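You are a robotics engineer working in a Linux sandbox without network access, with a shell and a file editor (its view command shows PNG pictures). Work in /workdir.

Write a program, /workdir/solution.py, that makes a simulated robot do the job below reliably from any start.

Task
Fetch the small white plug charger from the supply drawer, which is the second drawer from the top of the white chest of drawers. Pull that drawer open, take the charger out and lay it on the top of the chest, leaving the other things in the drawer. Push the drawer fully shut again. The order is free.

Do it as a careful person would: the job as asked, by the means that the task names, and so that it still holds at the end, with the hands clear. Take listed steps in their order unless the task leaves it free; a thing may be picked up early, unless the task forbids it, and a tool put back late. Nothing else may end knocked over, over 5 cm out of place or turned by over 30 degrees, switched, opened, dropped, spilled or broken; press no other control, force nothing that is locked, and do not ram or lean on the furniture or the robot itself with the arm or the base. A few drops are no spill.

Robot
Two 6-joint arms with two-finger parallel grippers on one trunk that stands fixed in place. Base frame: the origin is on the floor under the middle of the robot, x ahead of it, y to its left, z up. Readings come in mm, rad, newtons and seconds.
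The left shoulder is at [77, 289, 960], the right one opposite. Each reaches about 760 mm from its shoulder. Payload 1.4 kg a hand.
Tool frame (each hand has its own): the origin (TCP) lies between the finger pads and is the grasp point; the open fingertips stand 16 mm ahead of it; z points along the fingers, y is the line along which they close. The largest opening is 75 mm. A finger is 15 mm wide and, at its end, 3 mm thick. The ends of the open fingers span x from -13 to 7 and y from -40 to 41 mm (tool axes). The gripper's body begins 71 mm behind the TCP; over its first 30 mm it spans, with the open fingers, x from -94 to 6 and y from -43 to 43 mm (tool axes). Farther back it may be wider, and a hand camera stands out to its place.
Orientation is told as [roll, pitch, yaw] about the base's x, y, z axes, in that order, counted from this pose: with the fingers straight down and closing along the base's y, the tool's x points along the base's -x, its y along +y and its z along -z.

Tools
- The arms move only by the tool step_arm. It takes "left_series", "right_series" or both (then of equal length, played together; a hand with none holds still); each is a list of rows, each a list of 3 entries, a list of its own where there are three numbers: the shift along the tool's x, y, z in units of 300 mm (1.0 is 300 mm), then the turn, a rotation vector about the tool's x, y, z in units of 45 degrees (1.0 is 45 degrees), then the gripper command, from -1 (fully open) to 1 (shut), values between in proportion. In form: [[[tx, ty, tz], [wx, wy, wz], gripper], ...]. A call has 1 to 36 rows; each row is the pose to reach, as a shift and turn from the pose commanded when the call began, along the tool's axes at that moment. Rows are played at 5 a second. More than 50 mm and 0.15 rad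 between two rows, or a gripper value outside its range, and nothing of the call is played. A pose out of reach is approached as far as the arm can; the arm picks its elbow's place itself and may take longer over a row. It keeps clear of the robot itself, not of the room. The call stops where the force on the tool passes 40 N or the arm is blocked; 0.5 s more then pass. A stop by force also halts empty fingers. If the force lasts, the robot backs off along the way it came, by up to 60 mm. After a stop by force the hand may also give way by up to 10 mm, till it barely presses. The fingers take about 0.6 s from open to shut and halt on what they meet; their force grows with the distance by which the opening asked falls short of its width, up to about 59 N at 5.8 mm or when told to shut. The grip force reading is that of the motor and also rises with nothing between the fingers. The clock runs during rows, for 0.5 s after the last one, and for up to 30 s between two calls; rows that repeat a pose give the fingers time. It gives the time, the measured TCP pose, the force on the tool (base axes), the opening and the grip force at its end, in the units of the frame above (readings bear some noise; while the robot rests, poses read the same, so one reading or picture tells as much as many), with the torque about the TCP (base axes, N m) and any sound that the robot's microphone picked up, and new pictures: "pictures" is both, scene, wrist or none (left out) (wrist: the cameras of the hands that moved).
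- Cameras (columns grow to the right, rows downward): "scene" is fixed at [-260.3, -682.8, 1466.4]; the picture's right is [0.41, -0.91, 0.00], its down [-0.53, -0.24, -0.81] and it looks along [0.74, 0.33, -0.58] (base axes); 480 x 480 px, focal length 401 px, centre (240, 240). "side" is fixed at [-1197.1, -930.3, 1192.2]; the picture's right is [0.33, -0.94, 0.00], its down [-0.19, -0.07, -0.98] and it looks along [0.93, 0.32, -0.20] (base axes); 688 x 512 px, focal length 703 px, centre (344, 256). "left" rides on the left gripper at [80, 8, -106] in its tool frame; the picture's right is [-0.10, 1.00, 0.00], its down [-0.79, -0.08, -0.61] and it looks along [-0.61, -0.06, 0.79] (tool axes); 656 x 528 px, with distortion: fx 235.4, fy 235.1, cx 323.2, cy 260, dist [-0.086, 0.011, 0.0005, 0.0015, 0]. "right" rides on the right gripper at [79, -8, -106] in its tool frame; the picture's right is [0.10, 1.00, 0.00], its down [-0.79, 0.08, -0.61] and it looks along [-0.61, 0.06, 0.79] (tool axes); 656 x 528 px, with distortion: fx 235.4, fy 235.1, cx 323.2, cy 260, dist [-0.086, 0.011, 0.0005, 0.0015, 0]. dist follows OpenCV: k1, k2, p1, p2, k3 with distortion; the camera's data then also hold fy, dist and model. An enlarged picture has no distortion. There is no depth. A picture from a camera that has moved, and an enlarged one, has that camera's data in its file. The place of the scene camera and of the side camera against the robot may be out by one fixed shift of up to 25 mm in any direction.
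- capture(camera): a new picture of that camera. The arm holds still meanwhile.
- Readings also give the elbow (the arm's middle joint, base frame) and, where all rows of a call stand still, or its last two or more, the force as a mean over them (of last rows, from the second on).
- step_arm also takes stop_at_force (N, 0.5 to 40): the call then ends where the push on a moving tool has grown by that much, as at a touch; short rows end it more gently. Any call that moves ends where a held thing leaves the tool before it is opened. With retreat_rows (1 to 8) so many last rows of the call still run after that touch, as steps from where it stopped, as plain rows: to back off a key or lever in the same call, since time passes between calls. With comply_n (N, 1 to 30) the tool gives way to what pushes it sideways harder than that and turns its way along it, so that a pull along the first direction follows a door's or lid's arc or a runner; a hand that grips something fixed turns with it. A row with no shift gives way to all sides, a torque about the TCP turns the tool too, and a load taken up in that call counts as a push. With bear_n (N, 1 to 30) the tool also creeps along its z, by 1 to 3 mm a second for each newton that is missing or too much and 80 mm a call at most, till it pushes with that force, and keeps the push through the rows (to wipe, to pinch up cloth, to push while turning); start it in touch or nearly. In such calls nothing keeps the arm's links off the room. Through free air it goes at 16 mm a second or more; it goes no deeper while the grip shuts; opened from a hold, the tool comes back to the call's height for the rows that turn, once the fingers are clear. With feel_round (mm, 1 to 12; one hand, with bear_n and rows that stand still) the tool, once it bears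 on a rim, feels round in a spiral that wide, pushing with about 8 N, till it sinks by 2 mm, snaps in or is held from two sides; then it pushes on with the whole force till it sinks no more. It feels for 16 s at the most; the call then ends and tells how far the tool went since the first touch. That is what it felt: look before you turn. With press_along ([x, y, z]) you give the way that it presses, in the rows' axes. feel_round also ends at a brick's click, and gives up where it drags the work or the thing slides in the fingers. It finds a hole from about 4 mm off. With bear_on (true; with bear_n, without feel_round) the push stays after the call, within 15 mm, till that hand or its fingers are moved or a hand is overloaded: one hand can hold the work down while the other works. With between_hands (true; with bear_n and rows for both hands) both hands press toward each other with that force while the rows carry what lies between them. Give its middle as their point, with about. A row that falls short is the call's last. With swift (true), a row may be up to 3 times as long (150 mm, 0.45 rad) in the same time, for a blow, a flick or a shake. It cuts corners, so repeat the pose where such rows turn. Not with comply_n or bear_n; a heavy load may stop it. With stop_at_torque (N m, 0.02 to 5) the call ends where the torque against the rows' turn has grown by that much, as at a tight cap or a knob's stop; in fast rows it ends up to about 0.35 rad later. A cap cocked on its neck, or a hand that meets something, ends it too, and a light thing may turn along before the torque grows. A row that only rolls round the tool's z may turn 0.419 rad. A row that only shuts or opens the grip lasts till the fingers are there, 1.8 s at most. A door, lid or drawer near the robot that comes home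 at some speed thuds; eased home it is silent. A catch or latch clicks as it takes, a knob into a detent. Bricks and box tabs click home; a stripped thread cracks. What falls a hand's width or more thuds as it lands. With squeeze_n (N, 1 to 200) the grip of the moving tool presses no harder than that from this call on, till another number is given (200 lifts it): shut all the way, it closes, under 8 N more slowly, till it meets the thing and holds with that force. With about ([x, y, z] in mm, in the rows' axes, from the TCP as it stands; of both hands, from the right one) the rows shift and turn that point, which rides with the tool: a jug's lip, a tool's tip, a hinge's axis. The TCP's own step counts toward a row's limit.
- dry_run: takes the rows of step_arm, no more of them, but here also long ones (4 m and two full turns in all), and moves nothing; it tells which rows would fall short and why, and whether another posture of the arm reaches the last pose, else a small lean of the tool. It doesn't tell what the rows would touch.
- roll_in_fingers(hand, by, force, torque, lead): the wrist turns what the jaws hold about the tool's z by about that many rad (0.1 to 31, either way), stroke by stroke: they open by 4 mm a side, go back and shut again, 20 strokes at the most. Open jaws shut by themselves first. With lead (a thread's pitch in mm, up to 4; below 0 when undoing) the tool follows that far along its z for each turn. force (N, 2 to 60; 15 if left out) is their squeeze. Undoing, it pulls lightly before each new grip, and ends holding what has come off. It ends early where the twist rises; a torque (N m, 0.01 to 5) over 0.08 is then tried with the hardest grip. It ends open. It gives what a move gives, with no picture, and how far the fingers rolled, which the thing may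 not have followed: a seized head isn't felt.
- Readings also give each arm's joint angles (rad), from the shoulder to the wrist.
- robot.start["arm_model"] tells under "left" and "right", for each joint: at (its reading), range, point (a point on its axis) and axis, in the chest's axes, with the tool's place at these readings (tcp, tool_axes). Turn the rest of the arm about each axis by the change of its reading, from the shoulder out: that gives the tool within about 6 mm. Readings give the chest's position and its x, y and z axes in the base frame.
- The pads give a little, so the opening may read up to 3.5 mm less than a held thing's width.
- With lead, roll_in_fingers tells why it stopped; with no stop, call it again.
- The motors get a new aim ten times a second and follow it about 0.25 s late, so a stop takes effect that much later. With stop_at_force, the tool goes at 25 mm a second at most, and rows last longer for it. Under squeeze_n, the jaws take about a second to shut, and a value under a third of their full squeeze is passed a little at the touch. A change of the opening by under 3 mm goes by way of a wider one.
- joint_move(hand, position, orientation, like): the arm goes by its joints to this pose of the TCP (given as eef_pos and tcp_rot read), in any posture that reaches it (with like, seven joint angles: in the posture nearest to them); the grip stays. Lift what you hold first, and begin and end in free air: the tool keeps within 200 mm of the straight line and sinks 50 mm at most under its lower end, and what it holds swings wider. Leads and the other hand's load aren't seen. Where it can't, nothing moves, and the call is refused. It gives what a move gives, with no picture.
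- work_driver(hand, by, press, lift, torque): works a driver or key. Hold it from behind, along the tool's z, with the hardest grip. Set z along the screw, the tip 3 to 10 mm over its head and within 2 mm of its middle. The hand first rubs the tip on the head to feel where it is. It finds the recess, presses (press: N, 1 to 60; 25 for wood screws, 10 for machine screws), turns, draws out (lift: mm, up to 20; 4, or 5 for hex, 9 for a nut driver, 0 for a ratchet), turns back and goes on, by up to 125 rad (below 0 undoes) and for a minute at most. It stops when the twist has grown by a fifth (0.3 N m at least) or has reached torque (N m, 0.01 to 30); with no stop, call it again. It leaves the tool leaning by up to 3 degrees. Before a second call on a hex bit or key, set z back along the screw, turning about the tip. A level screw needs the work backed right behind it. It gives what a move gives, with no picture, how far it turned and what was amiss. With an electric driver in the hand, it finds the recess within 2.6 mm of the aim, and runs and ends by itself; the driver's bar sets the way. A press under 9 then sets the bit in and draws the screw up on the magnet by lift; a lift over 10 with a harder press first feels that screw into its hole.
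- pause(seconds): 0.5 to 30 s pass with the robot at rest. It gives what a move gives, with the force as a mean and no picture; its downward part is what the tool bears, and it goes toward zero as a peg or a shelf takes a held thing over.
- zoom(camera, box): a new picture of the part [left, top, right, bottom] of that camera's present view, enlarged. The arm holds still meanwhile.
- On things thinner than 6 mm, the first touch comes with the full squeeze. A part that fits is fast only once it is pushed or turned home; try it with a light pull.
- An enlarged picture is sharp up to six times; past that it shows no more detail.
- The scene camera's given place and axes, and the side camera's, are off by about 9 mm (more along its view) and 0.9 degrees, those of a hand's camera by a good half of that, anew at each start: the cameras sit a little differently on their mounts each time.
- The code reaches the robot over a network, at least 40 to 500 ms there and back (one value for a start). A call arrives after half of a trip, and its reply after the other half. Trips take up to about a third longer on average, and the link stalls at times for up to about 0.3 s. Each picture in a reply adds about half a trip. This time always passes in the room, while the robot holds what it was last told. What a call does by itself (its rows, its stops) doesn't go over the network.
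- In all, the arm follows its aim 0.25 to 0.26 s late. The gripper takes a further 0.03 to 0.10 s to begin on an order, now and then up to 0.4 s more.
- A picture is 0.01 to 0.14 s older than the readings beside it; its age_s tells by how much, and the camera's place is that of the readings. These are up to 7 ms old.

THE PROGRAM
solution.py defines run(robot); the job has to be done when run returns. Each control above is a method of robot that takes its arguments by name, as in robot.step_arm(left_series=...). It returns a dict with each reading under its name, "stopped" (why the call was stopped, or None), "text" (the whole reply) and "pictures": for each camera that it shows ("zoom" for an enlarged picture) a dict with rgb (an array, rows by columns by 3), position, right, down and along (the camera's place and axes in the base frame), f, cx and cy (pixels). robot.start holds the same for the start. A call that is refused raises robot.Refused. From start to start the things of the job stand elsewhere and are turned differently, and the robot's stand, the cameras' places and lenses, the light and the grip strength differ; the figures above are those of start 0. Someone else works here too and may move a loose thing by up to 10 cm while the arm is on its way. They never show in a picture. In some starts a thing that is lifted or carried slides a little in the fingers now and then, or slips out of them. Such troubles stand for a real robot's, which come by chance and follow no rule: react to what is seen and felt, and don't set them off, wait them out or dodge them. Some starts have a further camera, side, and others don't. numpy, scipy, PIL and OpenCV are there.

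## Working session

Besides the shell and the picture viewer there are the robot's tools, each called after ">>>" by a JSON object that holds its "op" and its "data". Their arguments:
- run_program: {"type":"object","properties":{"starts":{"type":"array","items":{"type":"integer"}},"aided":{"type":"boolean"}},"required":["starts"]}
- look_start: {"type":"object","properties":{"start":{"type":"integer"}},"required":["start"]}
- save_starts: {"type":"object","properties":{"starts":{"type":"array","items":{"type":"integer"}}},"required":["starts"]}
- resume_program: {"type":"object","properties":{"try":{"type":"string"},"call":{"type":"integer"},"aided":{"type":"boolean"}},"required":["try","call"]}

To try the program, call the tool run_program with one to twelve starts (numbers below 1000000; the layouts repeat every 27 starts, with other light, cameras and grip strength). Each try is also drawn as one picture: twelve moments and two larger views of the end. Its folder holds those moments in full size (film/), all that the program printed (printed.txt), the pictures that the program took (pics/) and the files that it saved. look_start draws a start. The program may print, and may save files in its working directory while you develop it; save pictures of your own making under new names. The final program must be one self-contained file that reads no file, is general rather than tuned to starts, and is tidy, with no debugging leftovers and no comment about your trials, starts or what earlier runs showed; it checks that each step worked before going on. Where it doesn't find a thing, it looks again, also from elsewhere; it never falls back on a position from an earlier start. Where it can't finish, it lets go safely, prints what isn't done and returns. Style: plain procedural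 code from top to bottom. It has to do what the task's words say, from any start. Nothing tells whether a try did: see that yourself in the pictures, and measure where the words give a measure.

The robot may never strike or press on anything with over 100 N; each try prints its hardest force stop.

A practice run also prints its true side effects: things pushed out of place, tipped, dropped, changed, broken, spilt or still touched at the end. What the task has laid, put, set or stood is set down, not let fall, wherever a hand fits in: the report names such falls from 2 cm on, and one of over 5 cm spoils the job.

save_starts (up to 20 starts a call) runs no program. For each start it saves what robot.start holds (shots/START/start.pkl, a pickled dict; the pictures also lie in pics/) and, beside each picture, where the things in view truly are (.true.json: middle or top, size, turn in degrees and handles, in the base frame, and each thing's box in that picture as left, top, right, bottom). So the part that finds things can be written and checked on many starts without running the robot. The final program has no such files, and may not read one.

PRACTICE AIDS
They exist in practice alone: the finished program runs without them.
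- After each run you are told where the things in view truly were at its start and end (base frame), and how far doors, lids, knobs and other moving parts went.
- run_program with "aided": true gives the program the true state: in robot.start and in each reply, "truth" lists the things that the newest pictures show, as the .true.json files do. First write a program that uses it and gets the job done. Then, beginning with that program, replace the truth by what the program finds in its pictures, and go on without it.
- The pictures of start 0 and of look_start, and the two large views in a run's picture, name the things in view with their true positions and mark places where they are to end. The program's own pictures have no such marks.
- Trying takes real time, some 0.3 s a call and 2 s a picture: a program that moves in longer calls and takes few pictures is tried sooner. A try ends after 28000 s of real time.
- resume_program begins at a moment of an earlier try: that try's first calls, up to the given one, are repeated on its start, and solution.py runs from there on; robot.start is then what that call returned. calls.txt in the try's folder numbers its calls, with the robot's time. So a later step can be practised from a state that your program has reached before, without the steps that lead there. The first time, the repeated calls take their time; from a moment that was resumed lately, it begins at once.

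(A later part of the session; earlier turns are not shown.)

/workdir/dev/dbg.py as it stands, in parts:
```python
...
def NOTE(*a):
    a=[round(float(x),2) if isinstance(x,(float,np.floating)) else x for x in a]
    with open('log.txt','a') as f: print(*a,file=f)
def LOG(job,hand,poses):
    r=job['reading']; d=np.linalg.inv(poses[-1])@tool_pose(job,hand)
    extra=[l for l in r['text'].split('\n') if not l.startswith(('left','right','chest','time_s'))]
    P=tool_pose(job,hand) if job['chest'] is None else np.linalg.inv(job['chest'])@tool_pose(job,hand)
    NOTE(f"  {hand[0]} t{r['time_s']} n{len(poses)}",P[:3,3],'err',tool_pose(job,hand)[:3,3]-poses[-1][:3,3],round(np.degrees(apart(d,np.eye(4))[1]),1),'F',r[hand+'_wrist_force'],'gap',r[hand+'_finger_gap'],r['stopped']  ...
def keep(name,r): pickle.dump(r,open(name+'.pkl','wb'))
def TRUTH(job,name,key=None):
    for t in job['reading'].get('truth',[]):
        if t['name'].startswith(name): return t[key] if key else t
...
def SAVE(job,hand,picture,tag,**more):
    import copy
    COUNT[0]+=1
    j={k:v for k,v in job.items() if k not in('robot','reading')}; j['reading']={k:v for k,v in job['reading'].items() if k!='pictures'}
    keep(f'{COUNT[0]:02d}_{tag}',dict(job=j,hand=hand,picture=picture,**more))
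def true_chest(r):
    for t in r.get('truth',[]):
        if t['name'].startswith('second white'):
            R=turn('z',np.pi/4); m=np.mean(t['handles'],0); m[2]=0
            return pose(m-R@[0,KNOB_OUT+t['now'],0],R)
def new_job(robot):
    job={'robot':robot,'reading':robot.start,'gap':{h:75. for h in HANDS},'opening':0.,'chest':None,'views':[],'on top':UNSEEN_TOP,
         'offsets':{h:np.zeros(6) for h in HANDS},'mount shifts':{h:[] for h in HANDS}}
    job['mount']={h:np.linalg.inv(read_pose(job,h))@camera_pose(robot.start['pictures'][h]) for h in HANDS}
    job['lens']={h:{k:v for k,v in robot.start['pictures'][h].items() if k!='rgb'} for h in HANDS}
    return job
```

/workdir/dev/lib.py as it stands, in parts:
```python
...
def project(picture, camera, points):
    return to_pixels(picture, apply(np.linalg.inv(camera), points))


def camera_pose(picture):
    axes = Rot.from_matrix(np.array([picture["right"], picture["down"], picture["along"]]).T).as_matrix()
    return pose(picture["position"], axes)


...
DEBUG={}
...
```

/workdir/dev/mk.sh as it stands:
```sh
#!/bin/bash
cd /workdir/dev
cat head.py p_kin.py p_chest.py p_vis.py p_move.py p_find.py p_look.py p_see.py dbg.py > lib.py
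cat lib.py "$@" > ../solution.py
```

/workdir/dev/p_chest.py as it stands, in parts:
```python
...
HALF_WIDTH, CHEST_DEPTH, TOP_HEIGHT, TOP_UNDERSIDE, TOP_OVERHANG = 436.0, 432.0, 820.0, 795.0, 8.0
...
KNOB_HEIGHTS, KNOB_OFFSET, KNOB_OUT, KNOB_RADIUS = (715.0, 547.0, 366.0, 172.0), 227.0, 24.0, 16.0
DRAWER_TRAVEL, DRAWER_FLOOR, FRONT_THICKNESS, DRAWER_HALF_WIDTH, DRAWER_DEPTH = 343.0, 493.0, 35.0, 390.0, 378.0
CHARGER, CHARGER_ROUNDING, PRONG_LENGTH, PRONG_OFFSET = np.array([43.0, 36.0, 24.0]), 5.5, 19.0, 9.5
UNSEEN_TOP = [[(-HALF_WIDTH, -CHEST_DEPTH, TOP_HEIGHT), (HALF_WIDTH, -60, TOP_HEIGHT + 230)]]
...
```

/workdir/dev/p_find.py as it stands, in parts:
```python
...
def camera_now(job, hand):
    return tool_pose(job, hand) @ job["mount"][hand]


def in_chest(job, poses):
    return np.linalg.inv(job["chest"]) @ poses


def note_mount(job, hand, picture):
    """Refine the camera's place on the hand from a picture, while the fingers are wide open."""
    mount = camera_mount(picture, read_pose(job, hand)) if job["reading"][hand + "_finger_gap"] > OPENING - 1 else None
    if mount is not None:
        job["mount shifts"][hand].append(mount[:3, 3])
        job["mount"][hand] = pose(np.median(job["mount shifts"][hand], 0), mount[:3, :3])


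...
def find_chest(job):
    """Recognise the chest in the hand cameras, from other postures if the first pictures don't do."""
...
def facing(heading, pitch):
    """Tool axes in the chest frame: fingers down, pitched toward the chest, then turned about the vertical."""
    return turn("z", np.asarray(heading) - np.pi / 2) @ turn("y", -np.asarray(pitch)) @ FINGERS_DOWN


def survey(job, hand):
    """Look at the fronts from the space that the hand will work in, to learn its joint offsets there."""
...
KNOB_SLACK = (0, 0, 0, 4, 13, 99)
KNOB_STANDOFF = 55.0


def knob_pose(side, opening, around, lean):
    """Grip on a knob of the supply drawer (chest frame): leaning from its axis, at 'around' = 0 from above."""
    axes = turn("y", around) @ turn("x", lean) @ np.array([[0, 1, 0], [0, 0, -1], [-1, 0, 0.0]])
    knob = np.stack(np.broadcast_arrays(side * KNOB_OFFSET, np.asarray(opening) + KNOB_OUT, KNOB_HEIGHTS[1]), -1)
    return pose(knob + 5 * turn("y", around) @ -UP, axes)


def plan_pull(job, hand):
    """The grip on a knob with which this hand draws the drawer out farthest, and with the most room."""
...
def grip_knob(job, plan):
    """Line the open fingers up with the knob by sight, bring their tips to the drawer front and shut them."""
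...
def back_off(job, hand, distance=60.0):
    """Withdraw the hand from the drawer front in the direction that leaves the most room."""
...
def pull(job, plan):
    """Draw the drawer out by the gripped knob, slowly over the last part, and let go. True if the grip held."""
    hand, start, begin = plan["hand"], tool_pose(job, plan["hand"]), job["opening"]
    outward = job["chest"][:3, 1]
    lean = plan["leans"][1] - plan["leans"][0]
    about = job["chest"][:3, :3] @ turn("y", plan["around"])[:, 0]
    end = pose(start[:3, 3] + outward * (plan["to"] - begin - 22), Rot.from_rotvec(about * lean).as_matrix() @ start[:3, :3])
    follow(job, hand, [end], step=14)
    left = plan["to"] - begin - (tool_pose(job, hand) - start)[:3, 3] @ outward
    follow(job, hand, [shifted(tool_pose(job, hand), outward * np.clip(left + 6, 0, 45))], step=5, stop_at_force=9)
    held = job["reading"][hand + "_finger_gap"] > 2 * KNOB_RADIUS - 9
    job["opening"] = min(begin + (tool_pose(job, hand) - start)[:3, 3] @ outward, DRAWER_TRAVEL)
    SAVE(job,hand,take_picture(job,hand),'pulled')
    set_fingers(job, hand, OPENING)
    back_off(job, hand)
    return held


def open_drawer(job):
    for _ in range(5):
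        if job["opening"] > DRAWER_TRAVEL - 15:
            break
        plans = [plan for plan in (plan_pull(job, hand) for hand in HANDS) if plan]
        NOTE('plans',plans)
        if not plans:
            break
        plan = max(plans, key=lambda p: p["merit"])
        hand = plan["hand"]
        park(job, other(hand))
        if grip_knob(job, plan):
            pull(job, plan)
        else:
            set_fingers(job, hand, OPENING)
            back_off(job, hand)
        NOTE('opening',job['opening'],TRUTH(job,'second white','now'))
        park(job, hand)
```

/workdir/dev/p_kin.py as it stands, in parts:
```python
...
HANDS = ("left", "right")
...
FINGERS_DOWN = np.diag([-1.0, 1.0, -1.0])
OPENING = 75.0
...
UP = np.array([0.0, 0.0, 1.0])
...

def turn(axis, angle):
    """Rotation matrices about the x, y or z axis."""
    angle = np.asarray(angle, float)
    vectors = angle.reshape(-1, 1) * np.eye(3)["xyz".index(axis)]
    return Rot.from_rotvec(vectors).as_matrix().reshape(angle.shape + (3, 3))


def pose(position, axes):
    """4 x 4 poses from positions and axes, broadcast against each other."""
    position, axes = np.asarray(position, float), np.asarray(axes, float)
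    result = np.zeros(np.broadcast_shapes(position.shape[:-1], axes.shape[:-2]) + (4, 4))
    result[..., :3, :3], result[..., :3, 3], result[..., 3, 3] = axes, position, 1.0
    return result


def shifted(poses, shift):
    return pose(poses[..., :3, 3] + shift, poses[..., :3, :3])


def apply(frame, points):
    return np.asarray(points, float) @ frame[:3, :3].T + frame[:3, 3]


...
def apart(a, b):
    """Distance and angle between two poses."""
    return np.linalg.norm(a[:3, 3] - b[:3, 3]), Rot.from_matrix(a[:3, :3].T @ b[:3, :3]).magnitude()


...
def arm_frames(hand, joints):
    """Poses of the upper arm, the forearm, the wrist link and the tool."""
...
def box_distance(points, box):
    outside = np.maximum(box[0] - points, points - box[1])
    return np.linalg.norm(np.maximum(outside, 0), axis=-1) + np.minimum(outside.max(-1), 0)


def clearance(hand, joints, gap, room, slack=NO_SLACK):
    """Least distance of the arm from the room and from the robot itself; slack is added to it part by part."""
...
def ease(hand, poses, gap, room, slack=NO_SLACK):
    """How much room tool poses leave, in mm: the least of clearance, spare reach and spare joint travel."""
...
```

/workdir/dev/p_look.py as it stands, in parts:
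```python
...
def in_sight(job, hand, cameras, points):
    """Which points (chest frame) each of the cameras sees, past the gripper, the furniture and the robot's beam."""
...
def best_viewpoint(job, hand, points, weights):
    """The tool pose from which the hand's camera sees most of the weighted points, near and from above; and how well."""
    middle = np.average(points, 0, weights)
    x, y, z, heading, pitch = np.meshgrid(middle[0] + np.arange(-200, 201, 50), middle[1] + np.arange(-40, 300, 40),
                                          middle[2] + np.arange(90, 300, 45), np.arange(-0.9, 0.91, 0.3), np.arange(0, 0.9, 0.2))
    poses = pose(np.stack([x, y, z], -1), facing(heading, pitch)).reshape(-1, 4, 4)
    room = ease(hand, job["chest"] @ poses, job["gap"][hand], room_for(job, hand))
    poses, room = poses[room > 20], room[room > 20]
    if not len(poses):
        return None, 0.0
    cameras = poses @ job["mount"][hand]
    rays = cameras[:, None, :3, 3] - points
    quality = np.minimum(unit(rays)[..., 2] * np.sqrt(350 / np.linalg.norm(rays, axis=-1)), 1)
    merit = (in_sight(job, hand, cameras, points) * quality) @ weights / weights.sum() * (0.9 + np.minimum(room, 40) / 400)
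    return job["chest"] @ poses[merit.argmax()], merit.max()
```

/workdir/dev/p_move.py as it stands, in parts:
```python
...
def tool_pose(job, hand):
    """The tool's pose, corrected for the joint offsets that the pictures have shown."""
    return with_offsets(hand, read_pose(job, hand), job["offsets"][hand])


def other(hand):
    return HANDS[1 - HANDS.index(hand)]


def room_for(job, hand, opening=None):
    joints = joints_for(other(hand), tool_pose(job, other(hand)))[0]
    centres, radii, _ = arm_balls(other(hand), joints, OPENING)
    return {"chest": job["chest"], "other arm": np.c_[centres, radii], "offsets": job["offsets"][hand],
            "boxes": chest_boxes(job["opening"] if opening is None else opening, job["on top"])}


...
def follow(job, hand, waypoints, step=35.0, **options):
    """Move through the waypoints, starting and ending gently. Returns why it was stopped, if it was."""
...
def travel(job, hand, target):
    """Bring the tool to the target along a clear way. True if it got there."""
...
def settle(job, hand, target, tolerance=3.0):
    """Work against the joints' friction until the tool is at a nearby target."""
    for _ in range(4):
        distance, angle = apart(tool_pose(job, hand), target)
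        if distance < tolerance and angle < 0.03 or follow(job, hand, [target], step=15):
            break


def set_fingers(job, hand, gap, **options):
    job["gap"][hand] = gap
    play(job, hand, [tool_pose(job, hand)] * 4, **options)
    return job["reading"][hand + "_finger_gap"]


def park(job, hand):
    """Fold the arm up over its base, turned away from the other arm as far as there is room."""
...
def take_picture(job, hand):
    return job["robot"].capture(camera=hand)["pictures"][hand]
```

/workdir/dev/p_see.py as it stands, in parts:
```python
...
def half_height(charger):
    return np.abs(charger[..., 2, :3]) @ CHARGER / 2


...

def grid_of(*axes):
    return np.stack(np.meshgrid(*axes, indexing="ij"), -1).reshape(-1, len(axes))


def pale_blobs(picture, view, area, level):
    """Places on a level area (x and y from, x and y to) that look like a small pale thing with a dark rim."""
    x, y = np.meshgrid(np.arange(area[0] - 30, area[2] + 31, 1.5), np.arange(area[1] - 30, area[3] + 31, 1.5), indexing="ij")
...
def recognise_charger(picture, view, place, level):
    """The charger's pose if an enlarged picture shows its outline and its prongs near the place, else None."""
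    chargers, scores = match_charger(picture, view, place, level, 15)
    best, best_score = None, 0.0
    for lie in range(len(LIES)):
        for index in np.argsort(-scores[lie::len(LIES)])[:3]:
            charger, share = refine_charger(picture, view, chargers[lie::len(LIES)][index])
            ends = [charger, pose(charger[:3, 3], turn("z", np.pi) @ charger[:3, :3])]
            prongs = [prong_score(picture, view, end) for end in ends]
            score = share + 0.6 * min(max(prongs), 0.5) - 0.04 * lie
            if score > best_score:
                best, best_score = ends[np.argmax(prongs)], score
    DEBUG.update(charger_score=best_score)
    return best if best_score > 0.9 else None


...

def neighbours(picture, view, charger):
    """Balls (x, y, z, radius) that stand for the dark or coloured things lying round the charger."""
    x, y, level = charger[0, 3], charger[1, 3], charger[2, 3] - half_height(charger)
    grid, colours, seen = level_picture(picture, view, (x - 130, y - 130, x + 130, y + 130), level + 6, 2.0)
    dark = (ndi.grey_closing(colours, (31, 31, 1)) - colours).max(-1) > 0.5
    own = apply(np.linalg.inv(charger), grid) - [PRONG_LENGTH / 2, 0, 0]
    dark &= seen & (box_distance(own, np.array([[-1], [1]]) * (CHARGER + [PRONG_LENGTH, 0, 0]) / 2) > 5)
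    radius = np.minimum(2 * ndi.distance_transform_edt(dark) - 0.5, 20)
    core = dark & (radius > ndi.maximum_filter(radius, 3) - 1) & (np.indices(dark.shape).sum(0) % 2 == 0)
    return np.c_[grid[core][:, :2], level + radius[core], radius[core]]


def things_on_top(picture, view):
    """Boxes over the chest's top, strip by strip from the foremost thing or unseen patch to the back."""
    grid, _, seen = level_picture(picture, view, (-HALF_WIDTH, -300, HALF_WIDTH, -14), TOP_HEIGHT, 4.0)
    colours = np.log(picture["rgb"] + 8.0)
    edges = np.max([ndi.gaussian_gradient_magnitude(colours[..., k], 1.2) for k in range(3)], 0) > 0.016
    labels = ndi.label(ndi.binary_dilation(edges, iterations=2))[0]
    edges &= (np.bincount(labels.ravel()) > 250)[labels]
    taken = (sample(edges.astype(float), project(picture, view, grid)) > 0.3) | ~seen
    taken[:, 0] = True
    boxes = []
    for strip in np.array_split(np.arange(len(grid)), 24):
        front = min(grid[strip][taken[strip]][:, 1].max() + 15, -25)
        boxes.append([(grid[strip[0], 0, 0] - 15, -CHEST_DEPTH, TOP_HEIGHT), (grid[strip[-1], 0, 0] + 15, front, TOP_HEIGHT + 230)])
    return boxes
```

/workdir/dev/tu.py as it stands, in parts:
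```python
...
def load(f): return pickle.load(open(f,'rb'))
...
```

View /workdir/dev/m.png

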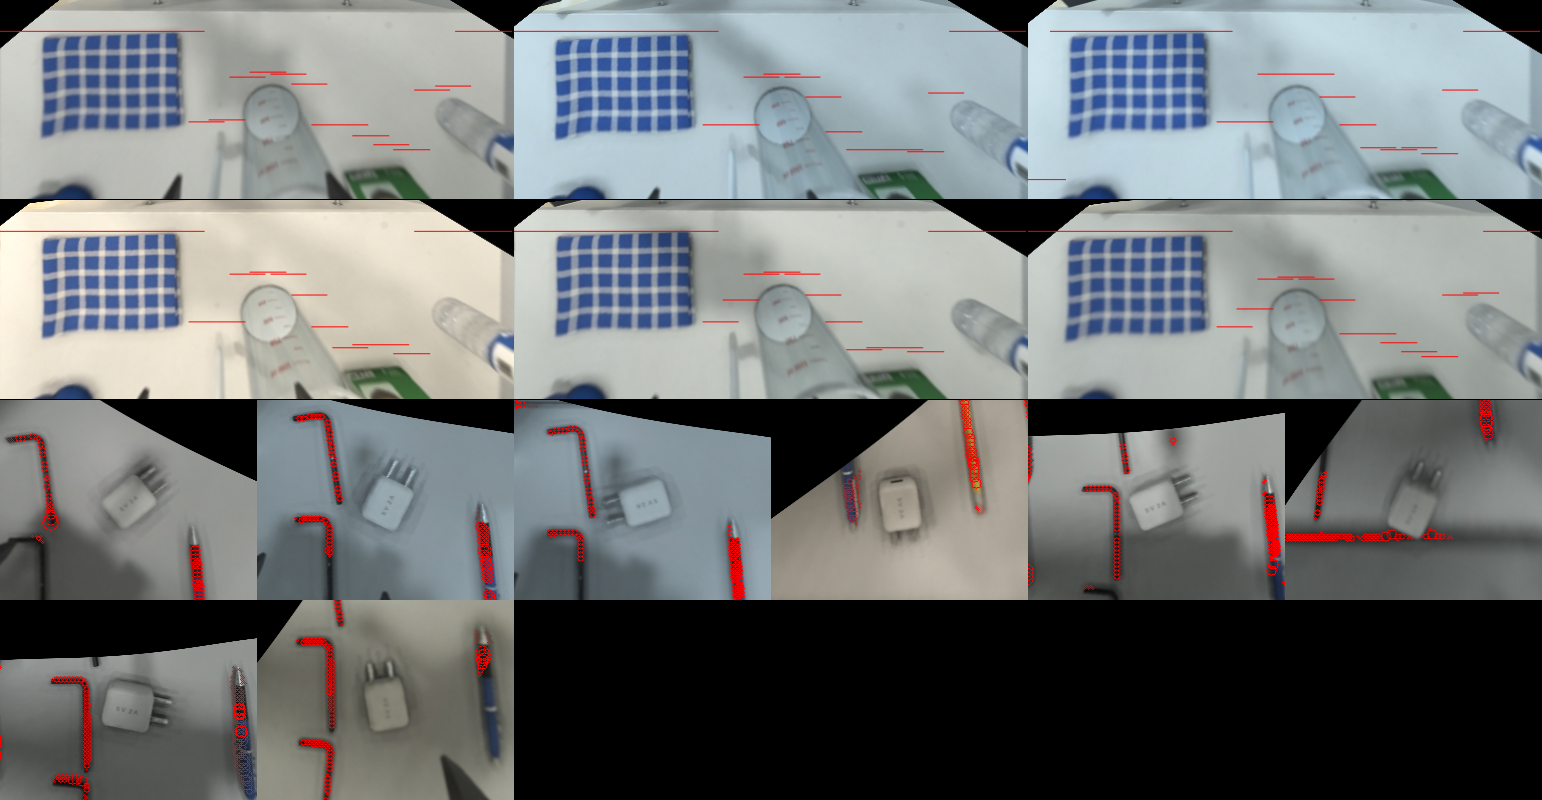

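```bash
cd /workdir/dev; python - <<'E'
s=open('p_see.py').read()
s=s.replace("front = min(grid[strip][taken[strip]][:, 1].max() + 15, -25)","front = np.clip(grid[strip][taken[strip]][:, 1].max() + 15, -150, -25)")
s=s.replace('''def grid_of(*axes):
    return np.stack(np.meshgrid(*axes, indexing="ij"), -1).reshape(-1, len(axes))


''','')
open('p_see.py','w').write(s)
s=open('p_kin.py').read()
s=s.replace('''def turn(axis''','''def grid_of(*axes):
    """All combinations of the values on the axes, one to a row."""
    return np.stack(np.meshgrid(*axes, indexing="ij"), -1).reshape(-1, len(axes)).astype(float)


def turn(axis''',1)
open('p_kin.py','w').write(s)
s=open('p_look.py').read()
s=s.replace('''    poses = pose(np.stack([x, y, z], -1), facing(heading, pitch)).reshape(-1, 4, 4)
''','''    poses = pose(np.stack([x, y, z], -1), facing(heading, pitch)).reshape(-1, 4, 4)
    if job["gap"][hand] == 0:
        poses = poses[(np.abs(poses[:, 0, 3]) < DRAWER_HALF_WIDTH - 80) & (poses[:, 1, 3] < job["opening"] / 2)]
''')
open('p_look.py','w').write(s)
s=open('p_find.py').read()
a=s.index('def open_drawer')
s=s[:a]+'''def plan_slide(job, hand, goal):
    """The touch with which the shut fingertips bring the drawer nearest to the goal: on its front, or behind it."""
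    across = [x for x in np.arange(-345, 346, 30) if abs(abs(x) - KNOB_OFFSET) > 55]
    if goal < job["opening"]:
        x, z, around, lean = grid_of(across, [505, 545, 585], np.radians(np.arange(-75, 76, 15)), np.radians(np.arange(10, 41, 5))).T
        axes, awkward, away = knob_pose(0, 0, around, lean)[:, :3, :3], np.abs(around), np.array([0, 35, 0])
        y = -(axes[:, 1] @ SHUT_TIPS.T).min(1)
    else:
        x, z, heading, pitch = grid_of(across, [605], np.arange(-0.9, 0.91, 0.15), np.arange(-0.45, 0.11, 0.075)).T
        axes, awkward, away = facing(heading, pitch), np.abs(heading) + np.abs(pitch), np.array([0, -25, 70])
        y = -FRONT_THICKNESS - (axes[:, 1] @ SHUT_TIPS.T).max(1)
    touches = pose(np.c_[x, y, z], axes)
    room = ease(hand, job["chest"] @ shifted(touches, away + [0, job["opening"], 0]), 0.0, room_for(job, hand), KNOB_SLACK)
    best = None
    for opening in np.linspace(job["opening"], goal, 9):
        touches, awkward, room = touches[room > 11], awkward[room > 11], room[room > 11]
        room = np.minimum(room, ease(hand, job["chest"] @ shifted(touches, [0, opening, 0]), 0.0,
                                     room_for(job, hand, opening), KNOB_SLACK))
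        if not (room > 11).any():
            break
        merit = np.where(room > 11, np.minimum(room, 28) - 3 * awkward, -np.inf)
        if opening != job["opening"]:
            best = {"merit": merit.max() - 10 * abs(goal - opening), "hand": hand, "touch": touches[merit.argmax()],
                    "away": away, "to": opening,'room':room[merit.argmax()]}
    return best


def slide(job, plan):
    """Move the drawer with the shut fingertips, slowly over the last part. True if it was felt to come to a stop."""
    hand, goal = plan["hand"], plan["to"]
    way = np.sign(goal - job["opening"])

    def touch_at(opening):
        return job["chest"] @ shifted(plan["touch"], [0, opening, 0])

    def opening_felt():
        return in_chest(job, tool_pose(job, hand))[1, 3] - plan["touch"][1, 3]

    job["gap"][hand] = 0.0
    away = job["chest"][:3, :3] @ plan["away"]
    if not travel(job, hand, shifted(touch_at(job["opening"]), away)):
        return False
    settle(job, hand, touch_at(job["opening"] - way * 20))
    stuck = False
    if goal not in (0.0, DRAWER_TRAVEL):
        follow(job, hand, [touch_at(goal)], step=12)
    else:
        if way * (goal - opening_felt()) > 60:
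            follow(job, hand, [touch_at(goal - way * 25)], step=12)
        for force in (10, 14, 14, 14):
            before = opening_felt()
            ahead = max(way * (goal - before), 0) + 14
            follow(job, hand, [touch_at(before + way * ahead)], step=4, stop_at_force=force)
            stuck = way * (opening_felt() - before) < 3
            if stuck:
                break
    job["opening"] = float(np.clip(opening_felt(), 0, DRAWER_TRAVEL))
    NOTE('slide felt',opening_felt(),stuck)
    now = tool_pose(job, hand)
    follow(job, hand, [shifted(now, -way * 15 * job["chest"][:3, 1]), shifted(now, away)], step=12)
    return stuck


def best_plan(plans):
    return max((plan for plan in plans if plan), key=lambda plan: plan["merit"], default=None)


def open_drawer(job):
    """Draw the drawer out by a knob, and by its front where no knob is in reach any more."""
    for _ in range(6):
        if job["opening"] > DRAWER_TRAVEL - 12:
            break
        plan = best_plan(plan_pull(job, hand) for hand in HANDS)
        if plan is None and job["opening"] > 150:
            plan = best_plan(plan_slide(job, hand, DRAWER_TRAVEL) for hand in HANDS)
        NOTE('plan',plan and {k:v for k,v in plan.items() if k!='touch'})
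        if plan is None:
            break
        hand = plan["hand"]
        park(job, other(hand))
        if "touch" in plan:
            slide(job, plan)
        elif grip_knob(job, plan):
            pull(job, plan)
        else:
            set_fingers(job, hand, OPENING)
            back_off(job, hand)
        NOTE('opening',job['opening'],TRUTH(job,'second white','now'))
    return job["opening"] > 150


def shut_drawer(job):
    """Push the drawer in until it is felt to be home. True if it is."""
    for _ in range(6):
        job["opening"] = max(job["opening"], 10.0)
        plan = best_plan(plan_slide(job, hand, 0.0) for hand in HANDS)
        NOTE('plan',plan and {k:v for k,v in plan.items() if k!='touch'},plan and plan['touch'][:3,3])
        if plan is None:
            break
        park(job, other(plan["hand"]))
        if slide(job, plan) and job["opening"] < 14:
            return True
    return False
'''
s=s.replace("KNOB_STANDOFF = 55.0","KNOB_STANDOFF = 55.0\nSHUT_TIPS = grid_of([-8, 7], [-3, 3], [16])")
s=s.replace("""    follow(job, hand, [shifted(tool_pose(job, hand), outward * np.clip(left + 6, 0, 45))], step=5, stop_at_force=9)""",
"""    beyond = 14 if plan["to"] == DRAWER_TRAVEL else 0
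    follow(job, hand, [shifted(tool_pose(job, hand), outward * np.clip(left + beyond, 0, 55))], step=4, stop_at_force=14)""")
open('p_find.py','w').write(s)
E
cat > p_pick.py <<'E'
# ---------------------------------------------------------------- fetching the charger

PICK_SLACK = (0, 0, 0, 3, 8, 99)
PICK_STANDOFF, GRIP_PLAY = 60.0, 21.0
PAD = np.array([-1.0, 0.0, 8.0])
TILTS = np.radians(np.arange(-24, 37, 6))


def area_of(job, level):
    """The drawer's floor or the chest's top: x and y from, x and y to."""
    if level == TOP_HEIGHT:
        return -HALF_WIDTH, -300.0, HALF_WIDTH, 0.0
    return -DRAWER_HALF_WIDTH, job["opening"] - DRAWER_DEPTH, DRAWER_HALF_WIDTH, job["opening"] - FRONT_THICKNESS


def enlarged(job, hand, picture, view, place):
    """An enlarged picture of the surroundings of a place, and the pose of its camera; None if it is out of view."""
    pixels = project(picture, view, place + grid_of([-55, 55], [-55, 55], [0]))
    size = np.array(picture["rgb"].shape[1::-1])
    low, high = np.clip(pixels.min(0), 0, size), np.clip(pixels.max(0), 0, size)
    if (high - low).min() < 20:
        return None
    zoom = job["robot"].zoom(camera=hand, box=[int(value) for value in np.r_[low, high]])["pictures"]["zoom"]
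    SAVE(job,hand,zoom,'zoom',full=picture,place=place)
    return zoom, view @ np.linalg.inv(camera_pose(picture)) @ camera_pose(zoom)


def look_for_charger(job, hand, level, expected=None):
    """Look for the charger on a level from where the hand is, first where it is expected."""
    picture = take_picture(job, hand)
    note_mount(job, hand, picture)
    SAVE(job,hand,picture,'look')
    view = in_chest(job, camera_now(job, hand))
    places = list(pale_blobs(picture, view, area_of(job, level), level)[:6])
    for place in places if expected is None else [expected] + places:
        zoom = enlarged(job, hand, picture, view, place)
        charger = recognise_charger(*zoom, place, level) if zoom else None
        NOTE('charger',place,DEBUG.get('charger_score'),None if charger is None else (charger[:3,3],round(np.degrees(np.arctan2(charger[1,0],charger[0,0]))),round(half_height(charger))),TRUE_CHARGER(job))
        if charger is not None:
            return {"pose": charger, "level": level, "neighbours": neighbours(picture, view, charger)}
    return None


def search(job, level, near=None, looks=4):
    """Look over a level from one viewpoint after another, each chosen for what has not been seen well yet."""
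    area = area_of(job, level)
    points = grid_of(np.linspace(area[0] + 40, area[2] - 40, 11), np.linspace(area[1] + 20, area[3] - 25, 7), [level + 12])
    weights = np.exp(-(points[:, 0] / 300) ** 2) if near is None else 1 / (1 + (((points - near)[:, :2] / 90) ** 2).sum(1)) ** 2
    for _ in range(looks):
        job["gap"] = dict.fromkeys(HANDS, OPENING)
        views = {hand: best_viewpoint(job, hand, points, weights) for hand in HANDS}
        hand = max(HANDS, key=lambda h: views[h][1])
        park(job, other(hand))
        if views[hand][0] is not None and travel(job, hand, views[hand][0]):
            found = look_for_charger(job, hand, level)
            if found:
                return found
        camera = in_chest(job, camera_now(job, hand))
        near_by = np.minimum((330 / np.linalg.norm(points - camera[:3, 3], axis=1)) ** 2, 0.9)
        weights = weights * (1 - near_by * in_sight(job, hand, camera[None], points)[0])
    return None


def closing_axis(charger):
    """The charger's own axis along which the fingers take it: across its width, or its thickness if it is on edge."""
    return 1 if abs(charger[2, 2]) > 0.7 else 2


def hold_pose(charger, spin, tilt, lean=0.0, height=5.0):
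    """Tool poses on the charger: spun about the vertical, tilted about the closing axis, leaning along it,
    with the lowest fingertip that high over the ground."""
    axis = closing_axis(charger)
    heading = np.arctan2(charger[1, axis], charger[0, axis]) - np.pi / 2
    axes = turn("z", heading + spin) @ turn("x", lean) @ turn("y", -np.asarray(tilt)) @ FINGERS_DOWN
    tips = grid_of([-8, 7], np.array([-1, 1]) * (CHARGER[axis] + GRIP_PLAY) / 2, [16])
    place = charger[:3, 3] - axes @ PAD
    place[..., 2] = charger[2, 3] - CHARGER[2] / 2 + height - (axes[..., 2, :] @ tips.T).min(-1)
    return pose(place, axes)


def backed(poses, distance):
    return shifted(poses, -distance * poses[..., :3, 2])


def laying_options(job, hand, on_top):
    """Ways to set a thing down on the top: x, y, heading and tilt of the tool, and the room that each leaves."""
    options = grid_of(np.arange(-360, 361, 30), [-55, -70, -85], np.arange(-1.8, 1.81, 0.3), TILTS)
    spots = np.c_[options[:, :2], np.full(len(options), TOP_HEIGHT + 22)]
    free = np.min([box_distance(spots, np.array(box)) for box in on_top], 0)
    options, spots, free = options[free > 30], spots[free > 30], free[free > 30]
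    poses, room = pose(spots, facing(options[:, 2], options[:, 3])), room_for(dict(job, **{"on top": on_top}), hand)
    spare = [ease(hand, job["chest"] @ p, CHARGER[1] + GRIP_PLAY, room, PICK_SLACK) for p in (poses, backed(poses, PICK_STANDOFF))]
    return options, np.minimum(np.min(spare, 0), free - 20)


def plan_pick(job, hand, found, tilts):
    """The grip on the charger that leaves this hand the most room, with one of the given tilts."""
    charger = found["pose"]
    spins = np.radians([0, -12, 12, -24, 24])
    spin, flip, tilt, lean, height = grid_of(spins, [0, np.pi], tilts, np.radians([0, -6, 6, -12, 12]), [5, 10]).T
    grips = hold_pose(charger, spin + flip, tilt, lean, height)
    gap = CHARGER[closing_axis(charger)] + GRIP_PLAY
    on_top = job["on top"] if found["level"] == DRAWER_FLOOR else job["on top"]
    room = room_for(dict(job, **{"on top": on_top}), hand)
    spare = np.min([ease(hand, job["chest"] @ backed(grips, d), gap, room, PICK_SLACK) for d in (0, PICK_STANDOFF)], 0)
    finger = np.array([(x, side * y, z) for side in (-1, 1) for x, y, z in
                       [(x, y, 16) for x in (-8, 7) for y in (gap / 2 - 6, gap / 2 + 3)] +
                       [(x, gap / 2 + 8, -14) for x in (-36, 7)] + [(-22, gap / 2 + 4, 1), (-60, gap / 2 + 12, -35)]])
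    points = finger @ np.swapaxes(grips[:, :3, :3], 1, 2) + grips[:, None, :3, 3]
    if found["level"] == DRAWER_FLOOR:
        area = np.reshape(area_of(job, DRAWER_FLOOR), (2, 2))
        spare = np.minimum(spare, 10 - box_distance(points[..., :2], area).max(1))
    balls = np.vstack([found["neighbours"], [0, 0, 0, 0]])
    beside = (np.linalg.norm(points[:, :, None] - balls[:, :3], axis=-1) - balls[:, 3]).min((1, 2))
    now = in_chest(job, tool_pose(job, hand))
    ready = (np.linalg.norm(backed(grips, PICK_STANDOFF)[:, :3, 3] - now[:3, 3], axis=1) < 20) \
        & (Rot.from_matrix(now[:3, :3].T @ grips[:, :3, :3]).magnitude() < 0.25)
    merit = (np.minimum(spare, 30) + 1.5 * np.minimum(beside, 6) + 6 * ready - 0.8 * height
             - 10 * np.abs(tilt - 0.1) - 25 * np.abs(spin) - 40 * np.abs(lean))
    merit = np.where((spare > 11) & (height + 60 * np.abs(lean) < 18), merit, -np.inf)
    if not len(merit) or not np.isfinite(merit.max()):
        return None
    k = merit.argmax()
    return {"merit": merit[k], "hand": hand, "grip": (spin[k] + flip[k], tilt[k], lean[k], height[k]), "ready": ready[k],'room':spare[k],'beside':beside[k]}


def holding(job, hand):
    return job["reading"][hand + "_finger_gap"] > CHARGER[2] - 8


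def has_moved(before, after):
    distance, angle = apart(before["pose"], after["pose"])
    return distance > 12 or 0.2 < angle < np.pi - 0.2


def layable_tilts(job, hand):
    """The tilts of a grip with which the hand could set the charger down at the front of an empty top."""
    options, room = laying_options(job, hand, [[(-HALF_WIDTH, -CHEST_DEPTH, TOP_HEIGHT), (HALF_WIDTH, -120, TOP_HEIGHT + 230)]])
    usable = options[(room > 15) & (np.abs(options[:, 0]) < 130), 3]
    return [tilt for tilt in TILTS if (np.abs(usable - tilt) < 0.33).any()]


def pick(job, found):
    """Close in on the charger by sight, grip it and lift it. Returns the hand, its tilt and its height; or None."""
    level, tilts, watched = found["level"], {hand: layable_tilts(job, hand) for hand in HANDS}, False
    for _ in range(6):
        plan = best_plan(plan_pick(job, hand, found, tilts[hand]) for hand in HANDS)
        NOTE('pick plan',plan and {k:np.round(v,2) if k!='hand' else v for k,v in plan.items()})
        if plan is None:
            return None
        hand, width = plan["hand"], CHARGER[closing_axis(found["pose"])]
        closing_in = watched and plan["ready"]
        job["gap"][hand] = width + GRIP_PLAY if closing_in else OPENING
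        grip = job["chest"] @ hold_pose(found["pose"], *plan["grip"])
        if closing_in:
            settle(job, hand, backed(grip, 34))
        elif not (park(job, other(hand)) and travel(job, hand, backed(grip, PICK_STANDOFF))):
            return None
        before, found = found, look_for_charger(job, hand, level, found["pose"][:3, 3])
        if found and closing_in and not has_moved(before, found):
            break
        if closing_in:
            follow(job, hand, [backed(grip, PICK_STANDOFF)], step=15)
        if found is None:
            return None
        watched = True
    else:
        return None
    spin = plan["grip"][0] + (np.pi if found["pose"][:3, closing_axis(found["pose"])] @ before["pose"][:3, closing_axis(before["pose"])] < 0 else 0)
    grip = job["chest"] @ hold_pose(found["pose"], spin, *plan["grip"][1:])
    for _ in range(3):
        follow(job, hand, [grip], step=5, stop_at_force=14)
        if apart(tool_pose(job, hand), grip)[0] < 4:
            break
    gap = set_fingers(job, hand, 0.0, squeeze_n=40)
    SAVE(job,hand,take_picture(job,hand),'gripped'); NOTE('gripped',gap,TRUE_CHARGER(job))
    height = tool_pose(job, hand)[2, 3] - (found["pose"][2, 3] - half_height(found["pose"]))
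    if not width - 5 < gap < width + 3:
        set_fingers(job, hand, width + GRIP_PLAY)
    follow(job, hand, [shifted(backed(tool_pose(job, hand), PICK_STANDOFF), 10 * UP)], step=15)
    if job["gap"][hand] > 0 or not holding(job, hand):
        return None
    return {"hand": hand, "tilt": plan["grip"][1], "height": height, "width": width}


def survey_top(job, hand):
    """Look over the chest's top and note where things stand on it."""
    points = grid_of(np.linspace(-150, 300, 7), np.linspace(-170, 0, 4), [TOP_HEIGHT + 5])
    viewpoint = best_viewpoint(job, hand, points, np.ones(len(points)))[0]
    if viewpoint is None or not travel(job, hand, viewpoint):
        return False
    picture = take_picture(job, hand)
    SAVE(job,hand,picture,'top')
    job["on top"] = things_on_top(picture, in_chest(job, camera_now(job, hand)))
    return True


def lay_down(job, held):
    """Carry the charger to a free spot on the top, set it down by touch and let go. Returns the spot, or None."""
    hand = held["hand"]
    if not survey_top(job, hand) or not holding(job, hand):
        return None
    options, room = laying_options(job, hand, job["on top"])
    off_level = np.abs(options[:, 3] - held["tilt"])
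    merit = np.minimum(room, 40) - 60 * off_level - 4 * np.abs(options[:, 2]) - np.abs(options[:, 0]) / 60 - np.abs(options[:, 1] + 70) / 5
    merit = np.where((room > 11) & (off_level < 0.45), merit, -np.inf)
    if not len(merit) or not np.isfinite(merit.max()):
        return None
    x, y, heading, tilt = options[merit.argmax()]
    NOTE('lay',options[merit.argmax()]*[1,1,57.3,57.3],room[merit.argmax()],held)
    down = job["chest"] @ pose([x, y, TOP_HEIGHT + held["height"]], facing(heading, tilt))
    if not travel(job, hand, shifted(down, 45 * UP)) or not holding(job, hand):
        return None
    settle(job, hand, shifted(down, 20 * UP))
    for force in (7, 10, 10, 10):
        before = tool_pose(job, hand)[2, 3]
        follow(job, hand, [shifted(down, (min(before - down[2, 3], 0) - 8) * UP)], step=4, stop_at_force=force)
        if before - tool_pose(job, hand)[2, 3] < 2.5 or not holding(job, hand):
            break
    if not holding(job, hand):
        return None
    set_fingers(job, hand, held["width"] + GRIP_PLAY)
    follow(job, hand, [shifted(backed(tool_pose(job, hand), PICK_STANDOFF), 10 * UP)], step=15)
    return np.array([x, y, TOP_HEIGHT + CHARGER[2] / 2])
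E
cat > p_main.py <<'E'
# ---------------------------------------------------------------- the job


def fetch_charger(job):
    """Take the charger from the open drawer to the top, anew if it moves or slips. True once it is seen lying there."""
    levels, near = [DRAWER_FLOOR], None
    for _ in range(8):
        found = None
        for level in levels:
            found = found or search(job, level, near)
        if found is None:
            return False
        held, near = pick(job, found), found["pose"][:3, 3]
        if held is None:
            continue
        hand, spot = held["hand"], lay_down(job, held)
        if spot is not None:
            if look_for_charger(job, hand, TOP_HEIGHT, spot) or search(job, TOP_HEIGHT, spot, looks=2):
                return True
        near = in_chest(job, tool_pose(job, hand))[:3, 3]
        levels = [TOP_HEIGHT, DRAWER_FLOOR] if near[1] < 0 and near[2] > TOP_HEIGHT else [DRAWER_FLOOR, TOP_HEIGHT]
    return False


def run(robot):
    job = new_job(robot)
    job['C']=true_chest(robot.start)
    if not find_chest(job):
        print("Not done: the chest of drawers was not found.")
        return
    for hand in ("right", "left"):
        park(job, other(hand))
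        survey(job, hand)
    if not open_drawer(job):
        print("Not done: the drawer could not be opened.")
    elif not fetch_charger(job):
        print("Not done: the charger is not on the top.")
    if job["opening"] > 0 and not shut_drawer(job):
        print("Not done: the drawer is not shut.")
    for hand in HANDS:
        park(job, hand)
E
cat >> dbg.py <<'E'
def TRUE_CHARGER(job):
    t=TRUTH(job,'plug')
    if t and job.get('C') is not None:
        a=np.radians(t['yaw']-45); return apply(np.linalg.inv(job['C']),t['centre'])-9.5*np.array([np.cos(a),np.sin(a),0]),(t['yaw']-45+180)%360-180,t['tilt']
E
sed -i 's/p_see.py dbg.py/p_see.py p_pick.py dbg.py/' mk.sh
python - <<'E'
s=open('/workdir/dev/p_move.py').read()
s=s.replace('''    return job["robot"].capture(camera=hand)["pictures"][hand]''','''    reply = job["robot"].capture(camera=hand)
    job['reading']['truth']=reply.get('truth',[])
    return reply["pictures"][hand]''')
open('/workdir/dev/p_move.py','w').write(s)
E
./mk.sh p_main.py; cat > t_feas.py <<'E'
from tu import *
d=load('../runs/009_start3/11_inside.pkl'); job=d['job']; job['on top']=UNSEEN_TOP; job['offsets']={h:np.zeros(6) for h in HANDS}
def setp(h):
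    outward=1 if h=='left' else -1
    joints=np.array([[outward*a,-0.4,1.95,1.3,0,0] for a in np.arange(0.6,-0.9,-0.15)]); free=np.minimum(clearance(h,joints,OPENING,room_for(job,h)),45)
    P=arm_frames(h,joints[free.argmax()])[3]; job['reading'][h+'_eef_pos']=P[:3,3]; job['reading'][h+'_tcp_rot']=Rot.from_matrix(P[:3,:3]@FINGERS_DOWN).as_euler('xyz')
if __name__=='__main__':
  for L in map(int,sys.argv[1:]):
    job['chest']=true_chest(L); job['opening']=343.; job['gap']=dict.fromkeys(HANDS,75.)
    for h in HANDS*2: setp(h)
    t=time.time(); tilts={h:layable_tilts(job,h) for h in HANDS}; print('L',L,{h:np.degrees(v).round() for h,v in tilts.items()},time.time()-t)
    for y in (-90,-180,-260,-310,-335,-350):
        row=[]
        for x in (-120,-20,80,180,260):
            s=''
            for yaw in (0,30,60,90,120,150):
                f={'pose':pose([x,y+343,505],turn('z',np.radians(yaw))),'level':DRAWER_FLOOR,'neighbours':np.zeros((0,4))}
                p=best_plan(plan_pick(job,h,f,tilts[h]) for h in HANDS if len(tilts[h]))
                s+='.' if p is None else (p['hand'][0].upper() if p['room']>20 else p['hand'][0])
            row.append(s)
        print(y,*row)
    for o in (343.,200.,100.):
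        job['opening']=o; print(o,[p and (h,round(p['to']),round(p['room'])) for h in HANDS for p in [plan_slide(job,h,0.)]])
    job['opening']=290.; print('hook',[p and (h,round(p['to']),round(p['room'])) for h in HANDS for p in [plan_slide(job,h,343.)]])
E
python t_feas.py 0 1 2 > /tmp/a & python t_feas.py 10 13 14 > /tmp/b; wait; cat /tmp/a /tmp/b
```

```text
L 0 {'left': array([], dtype=float64), 'right': array([-24., -18., -12.,  -6.,   0.,   6.,  12.,  18.,  24.,  30.,  36.])} 1.0412731170654297
-90 RrRRRR RrRRRR RRRRRR RRrRRr rr...r
-180 RRRRRR RRRRRR RRRRRR RRRRRR rRR.RR
-260 RRRRRR RRRRRR RRRRRR RRrRRR rr..rr
-310 RRR... rRR..r rrr..r r..... ......
-335 ...... ...... ...... ...... ......
-350 ...... ...... ...... ...... ......
343.0 [('left', 0, 28), None]
200.0 [('left', 0, 28), None]
100.0 [('left', 0, 32), ('right', 0, 29)]
hook [('left', 343, 27), ('right', 343, 30)]
L 1 {'left': array([], dtype=float64), 'right': array([-24., -18., -12.,  -6.,  12.,  18.,  24.,  30.,  36.])} 0.9921107292175293
-90 RRRRRR RRRRRR RRRRRR RRRRrr RRrr.R
-180 RRRRRR RRRRRR RRRRRR RRRRRR RRRRRR
-260 RRRRRR RRRRRR RRRRRR RRRRRR RR.RRR
-310 RRR... RRR... rrR..r r..... ......
-335 ...... ...... ...... ...... ......
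-350 ...... ...... ...... ...... ......
343.0 [('left', 43, 28), None]
200.0 [('left', 0, 15), ('right', 0, 19)]
100.0 [('left', 0, 26), ('right', 0, 32)]
hook [('left', 343, 20), ('right', 343, 30)]
L 2 {'left': array([], dtype=float64), 'right': array([-24., -18., -12.,  -6.,  12.,  18.,  24.,  30.,  36.])} 1.0166099071502686
-90 RRRRRR RRRRRR RRRRRR RRRRrr rr...r
-180 RRRRRR RRRRRR RRRRRR RRRRRR rrr.rr
-260 RRRRRR RRRRRR RRRRRR RRRRRR ......
-310 RRR... RRR... rrr..r r..... ......
-335 ...... ...... ...... ...... ......
-350 ...... ...... ...... ...... ......
343.0 [('left', 43, 25), None]
200.0 [('left', 0, 15), ('right', 0, 18)]
100.0 [('left', 0, 26), ('right', 0, 28)]
hook [('left', 343, 20), ('right', 343, 30)]
L 10 {'left': array([], dtype=float64), 'right': array([-24., -18., -12.,  -6.,   0.,   6.,  12.,  18.,  24.,  30.,  36.])} 0.986975908279419
-90 RRrRRR RRRRRR RRRRRR RRrr.R ......
-180 RRRRRR RRRRRR RRRRRR RRRrRR ......
-260 RRRRRR RRRRRR RRRRRR RR.RRR ......
-310 RRR..r rRR..r rr...r r..... ......
-335 ...... ...... ...... ...... ......
-350 ...... ...... ...... ...... ......
343.0 [('left', 0, 22), None]
200.0 [('left', 0, 24), None]
100.0 [('left', 0, 32), ('right', 0, 30)]
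hook [('left', 343, 27), ('right', 343, 30)]
L 13 {'left': array([], dtype=float64), 'right': array([12., 18., 24., 30., 36.])} 1.2285449504852295
-90 ...... .rr... RRRR.r RRRr.r RRRr.r
-180 RRR..r RRRRrR RRRRRR RRRRRR RRRRRR
-260 rrr... rRRRRR RRRRRR RRRRRR RRRRRR
-310 ...... ...... ...... ...... ......
-335 ...... ...... ...... ...... ......
-350 ...... ...... ...... ...... ......
343.0 [('left', 86, 11), None]
200.0 [('left', 50, 22), ('right', 0, 30)]
100.0 [('left', 38, 15), ('right', 0, 32)]
hook [('left', 343, 15), ('right', 343, 30)]
L 14 {'left': array([], dtype=float64), 'right': array([-24., -18., -12.,  -6.,   0.,   6.,  12.,  18.,  24.,  30.,  36.])} 1.0601365566253662
-90 RrRRRR RRrRRR RRRRRR RRRRRR RRrr.R
-180 RRRRRR RRRRRR RRRRRR RRRRRR RRRRRR
-260 RRRRrR RRRRRR RRRRRR RRRRRR RR.RRR
-310 RRR... RRR..r rRR..r r..... ......
-335 ...... ...... ...... ...... ......
-350 ...... ...... ...... ...... ......
343.0 [('left', 0, 26), None]
200.0 [('left', 0, 32), None]
100.0 [('left', 0, 32), ('right', 0, 29)]
hook [('left', 343, 27), ('right', 343, 30)]
```

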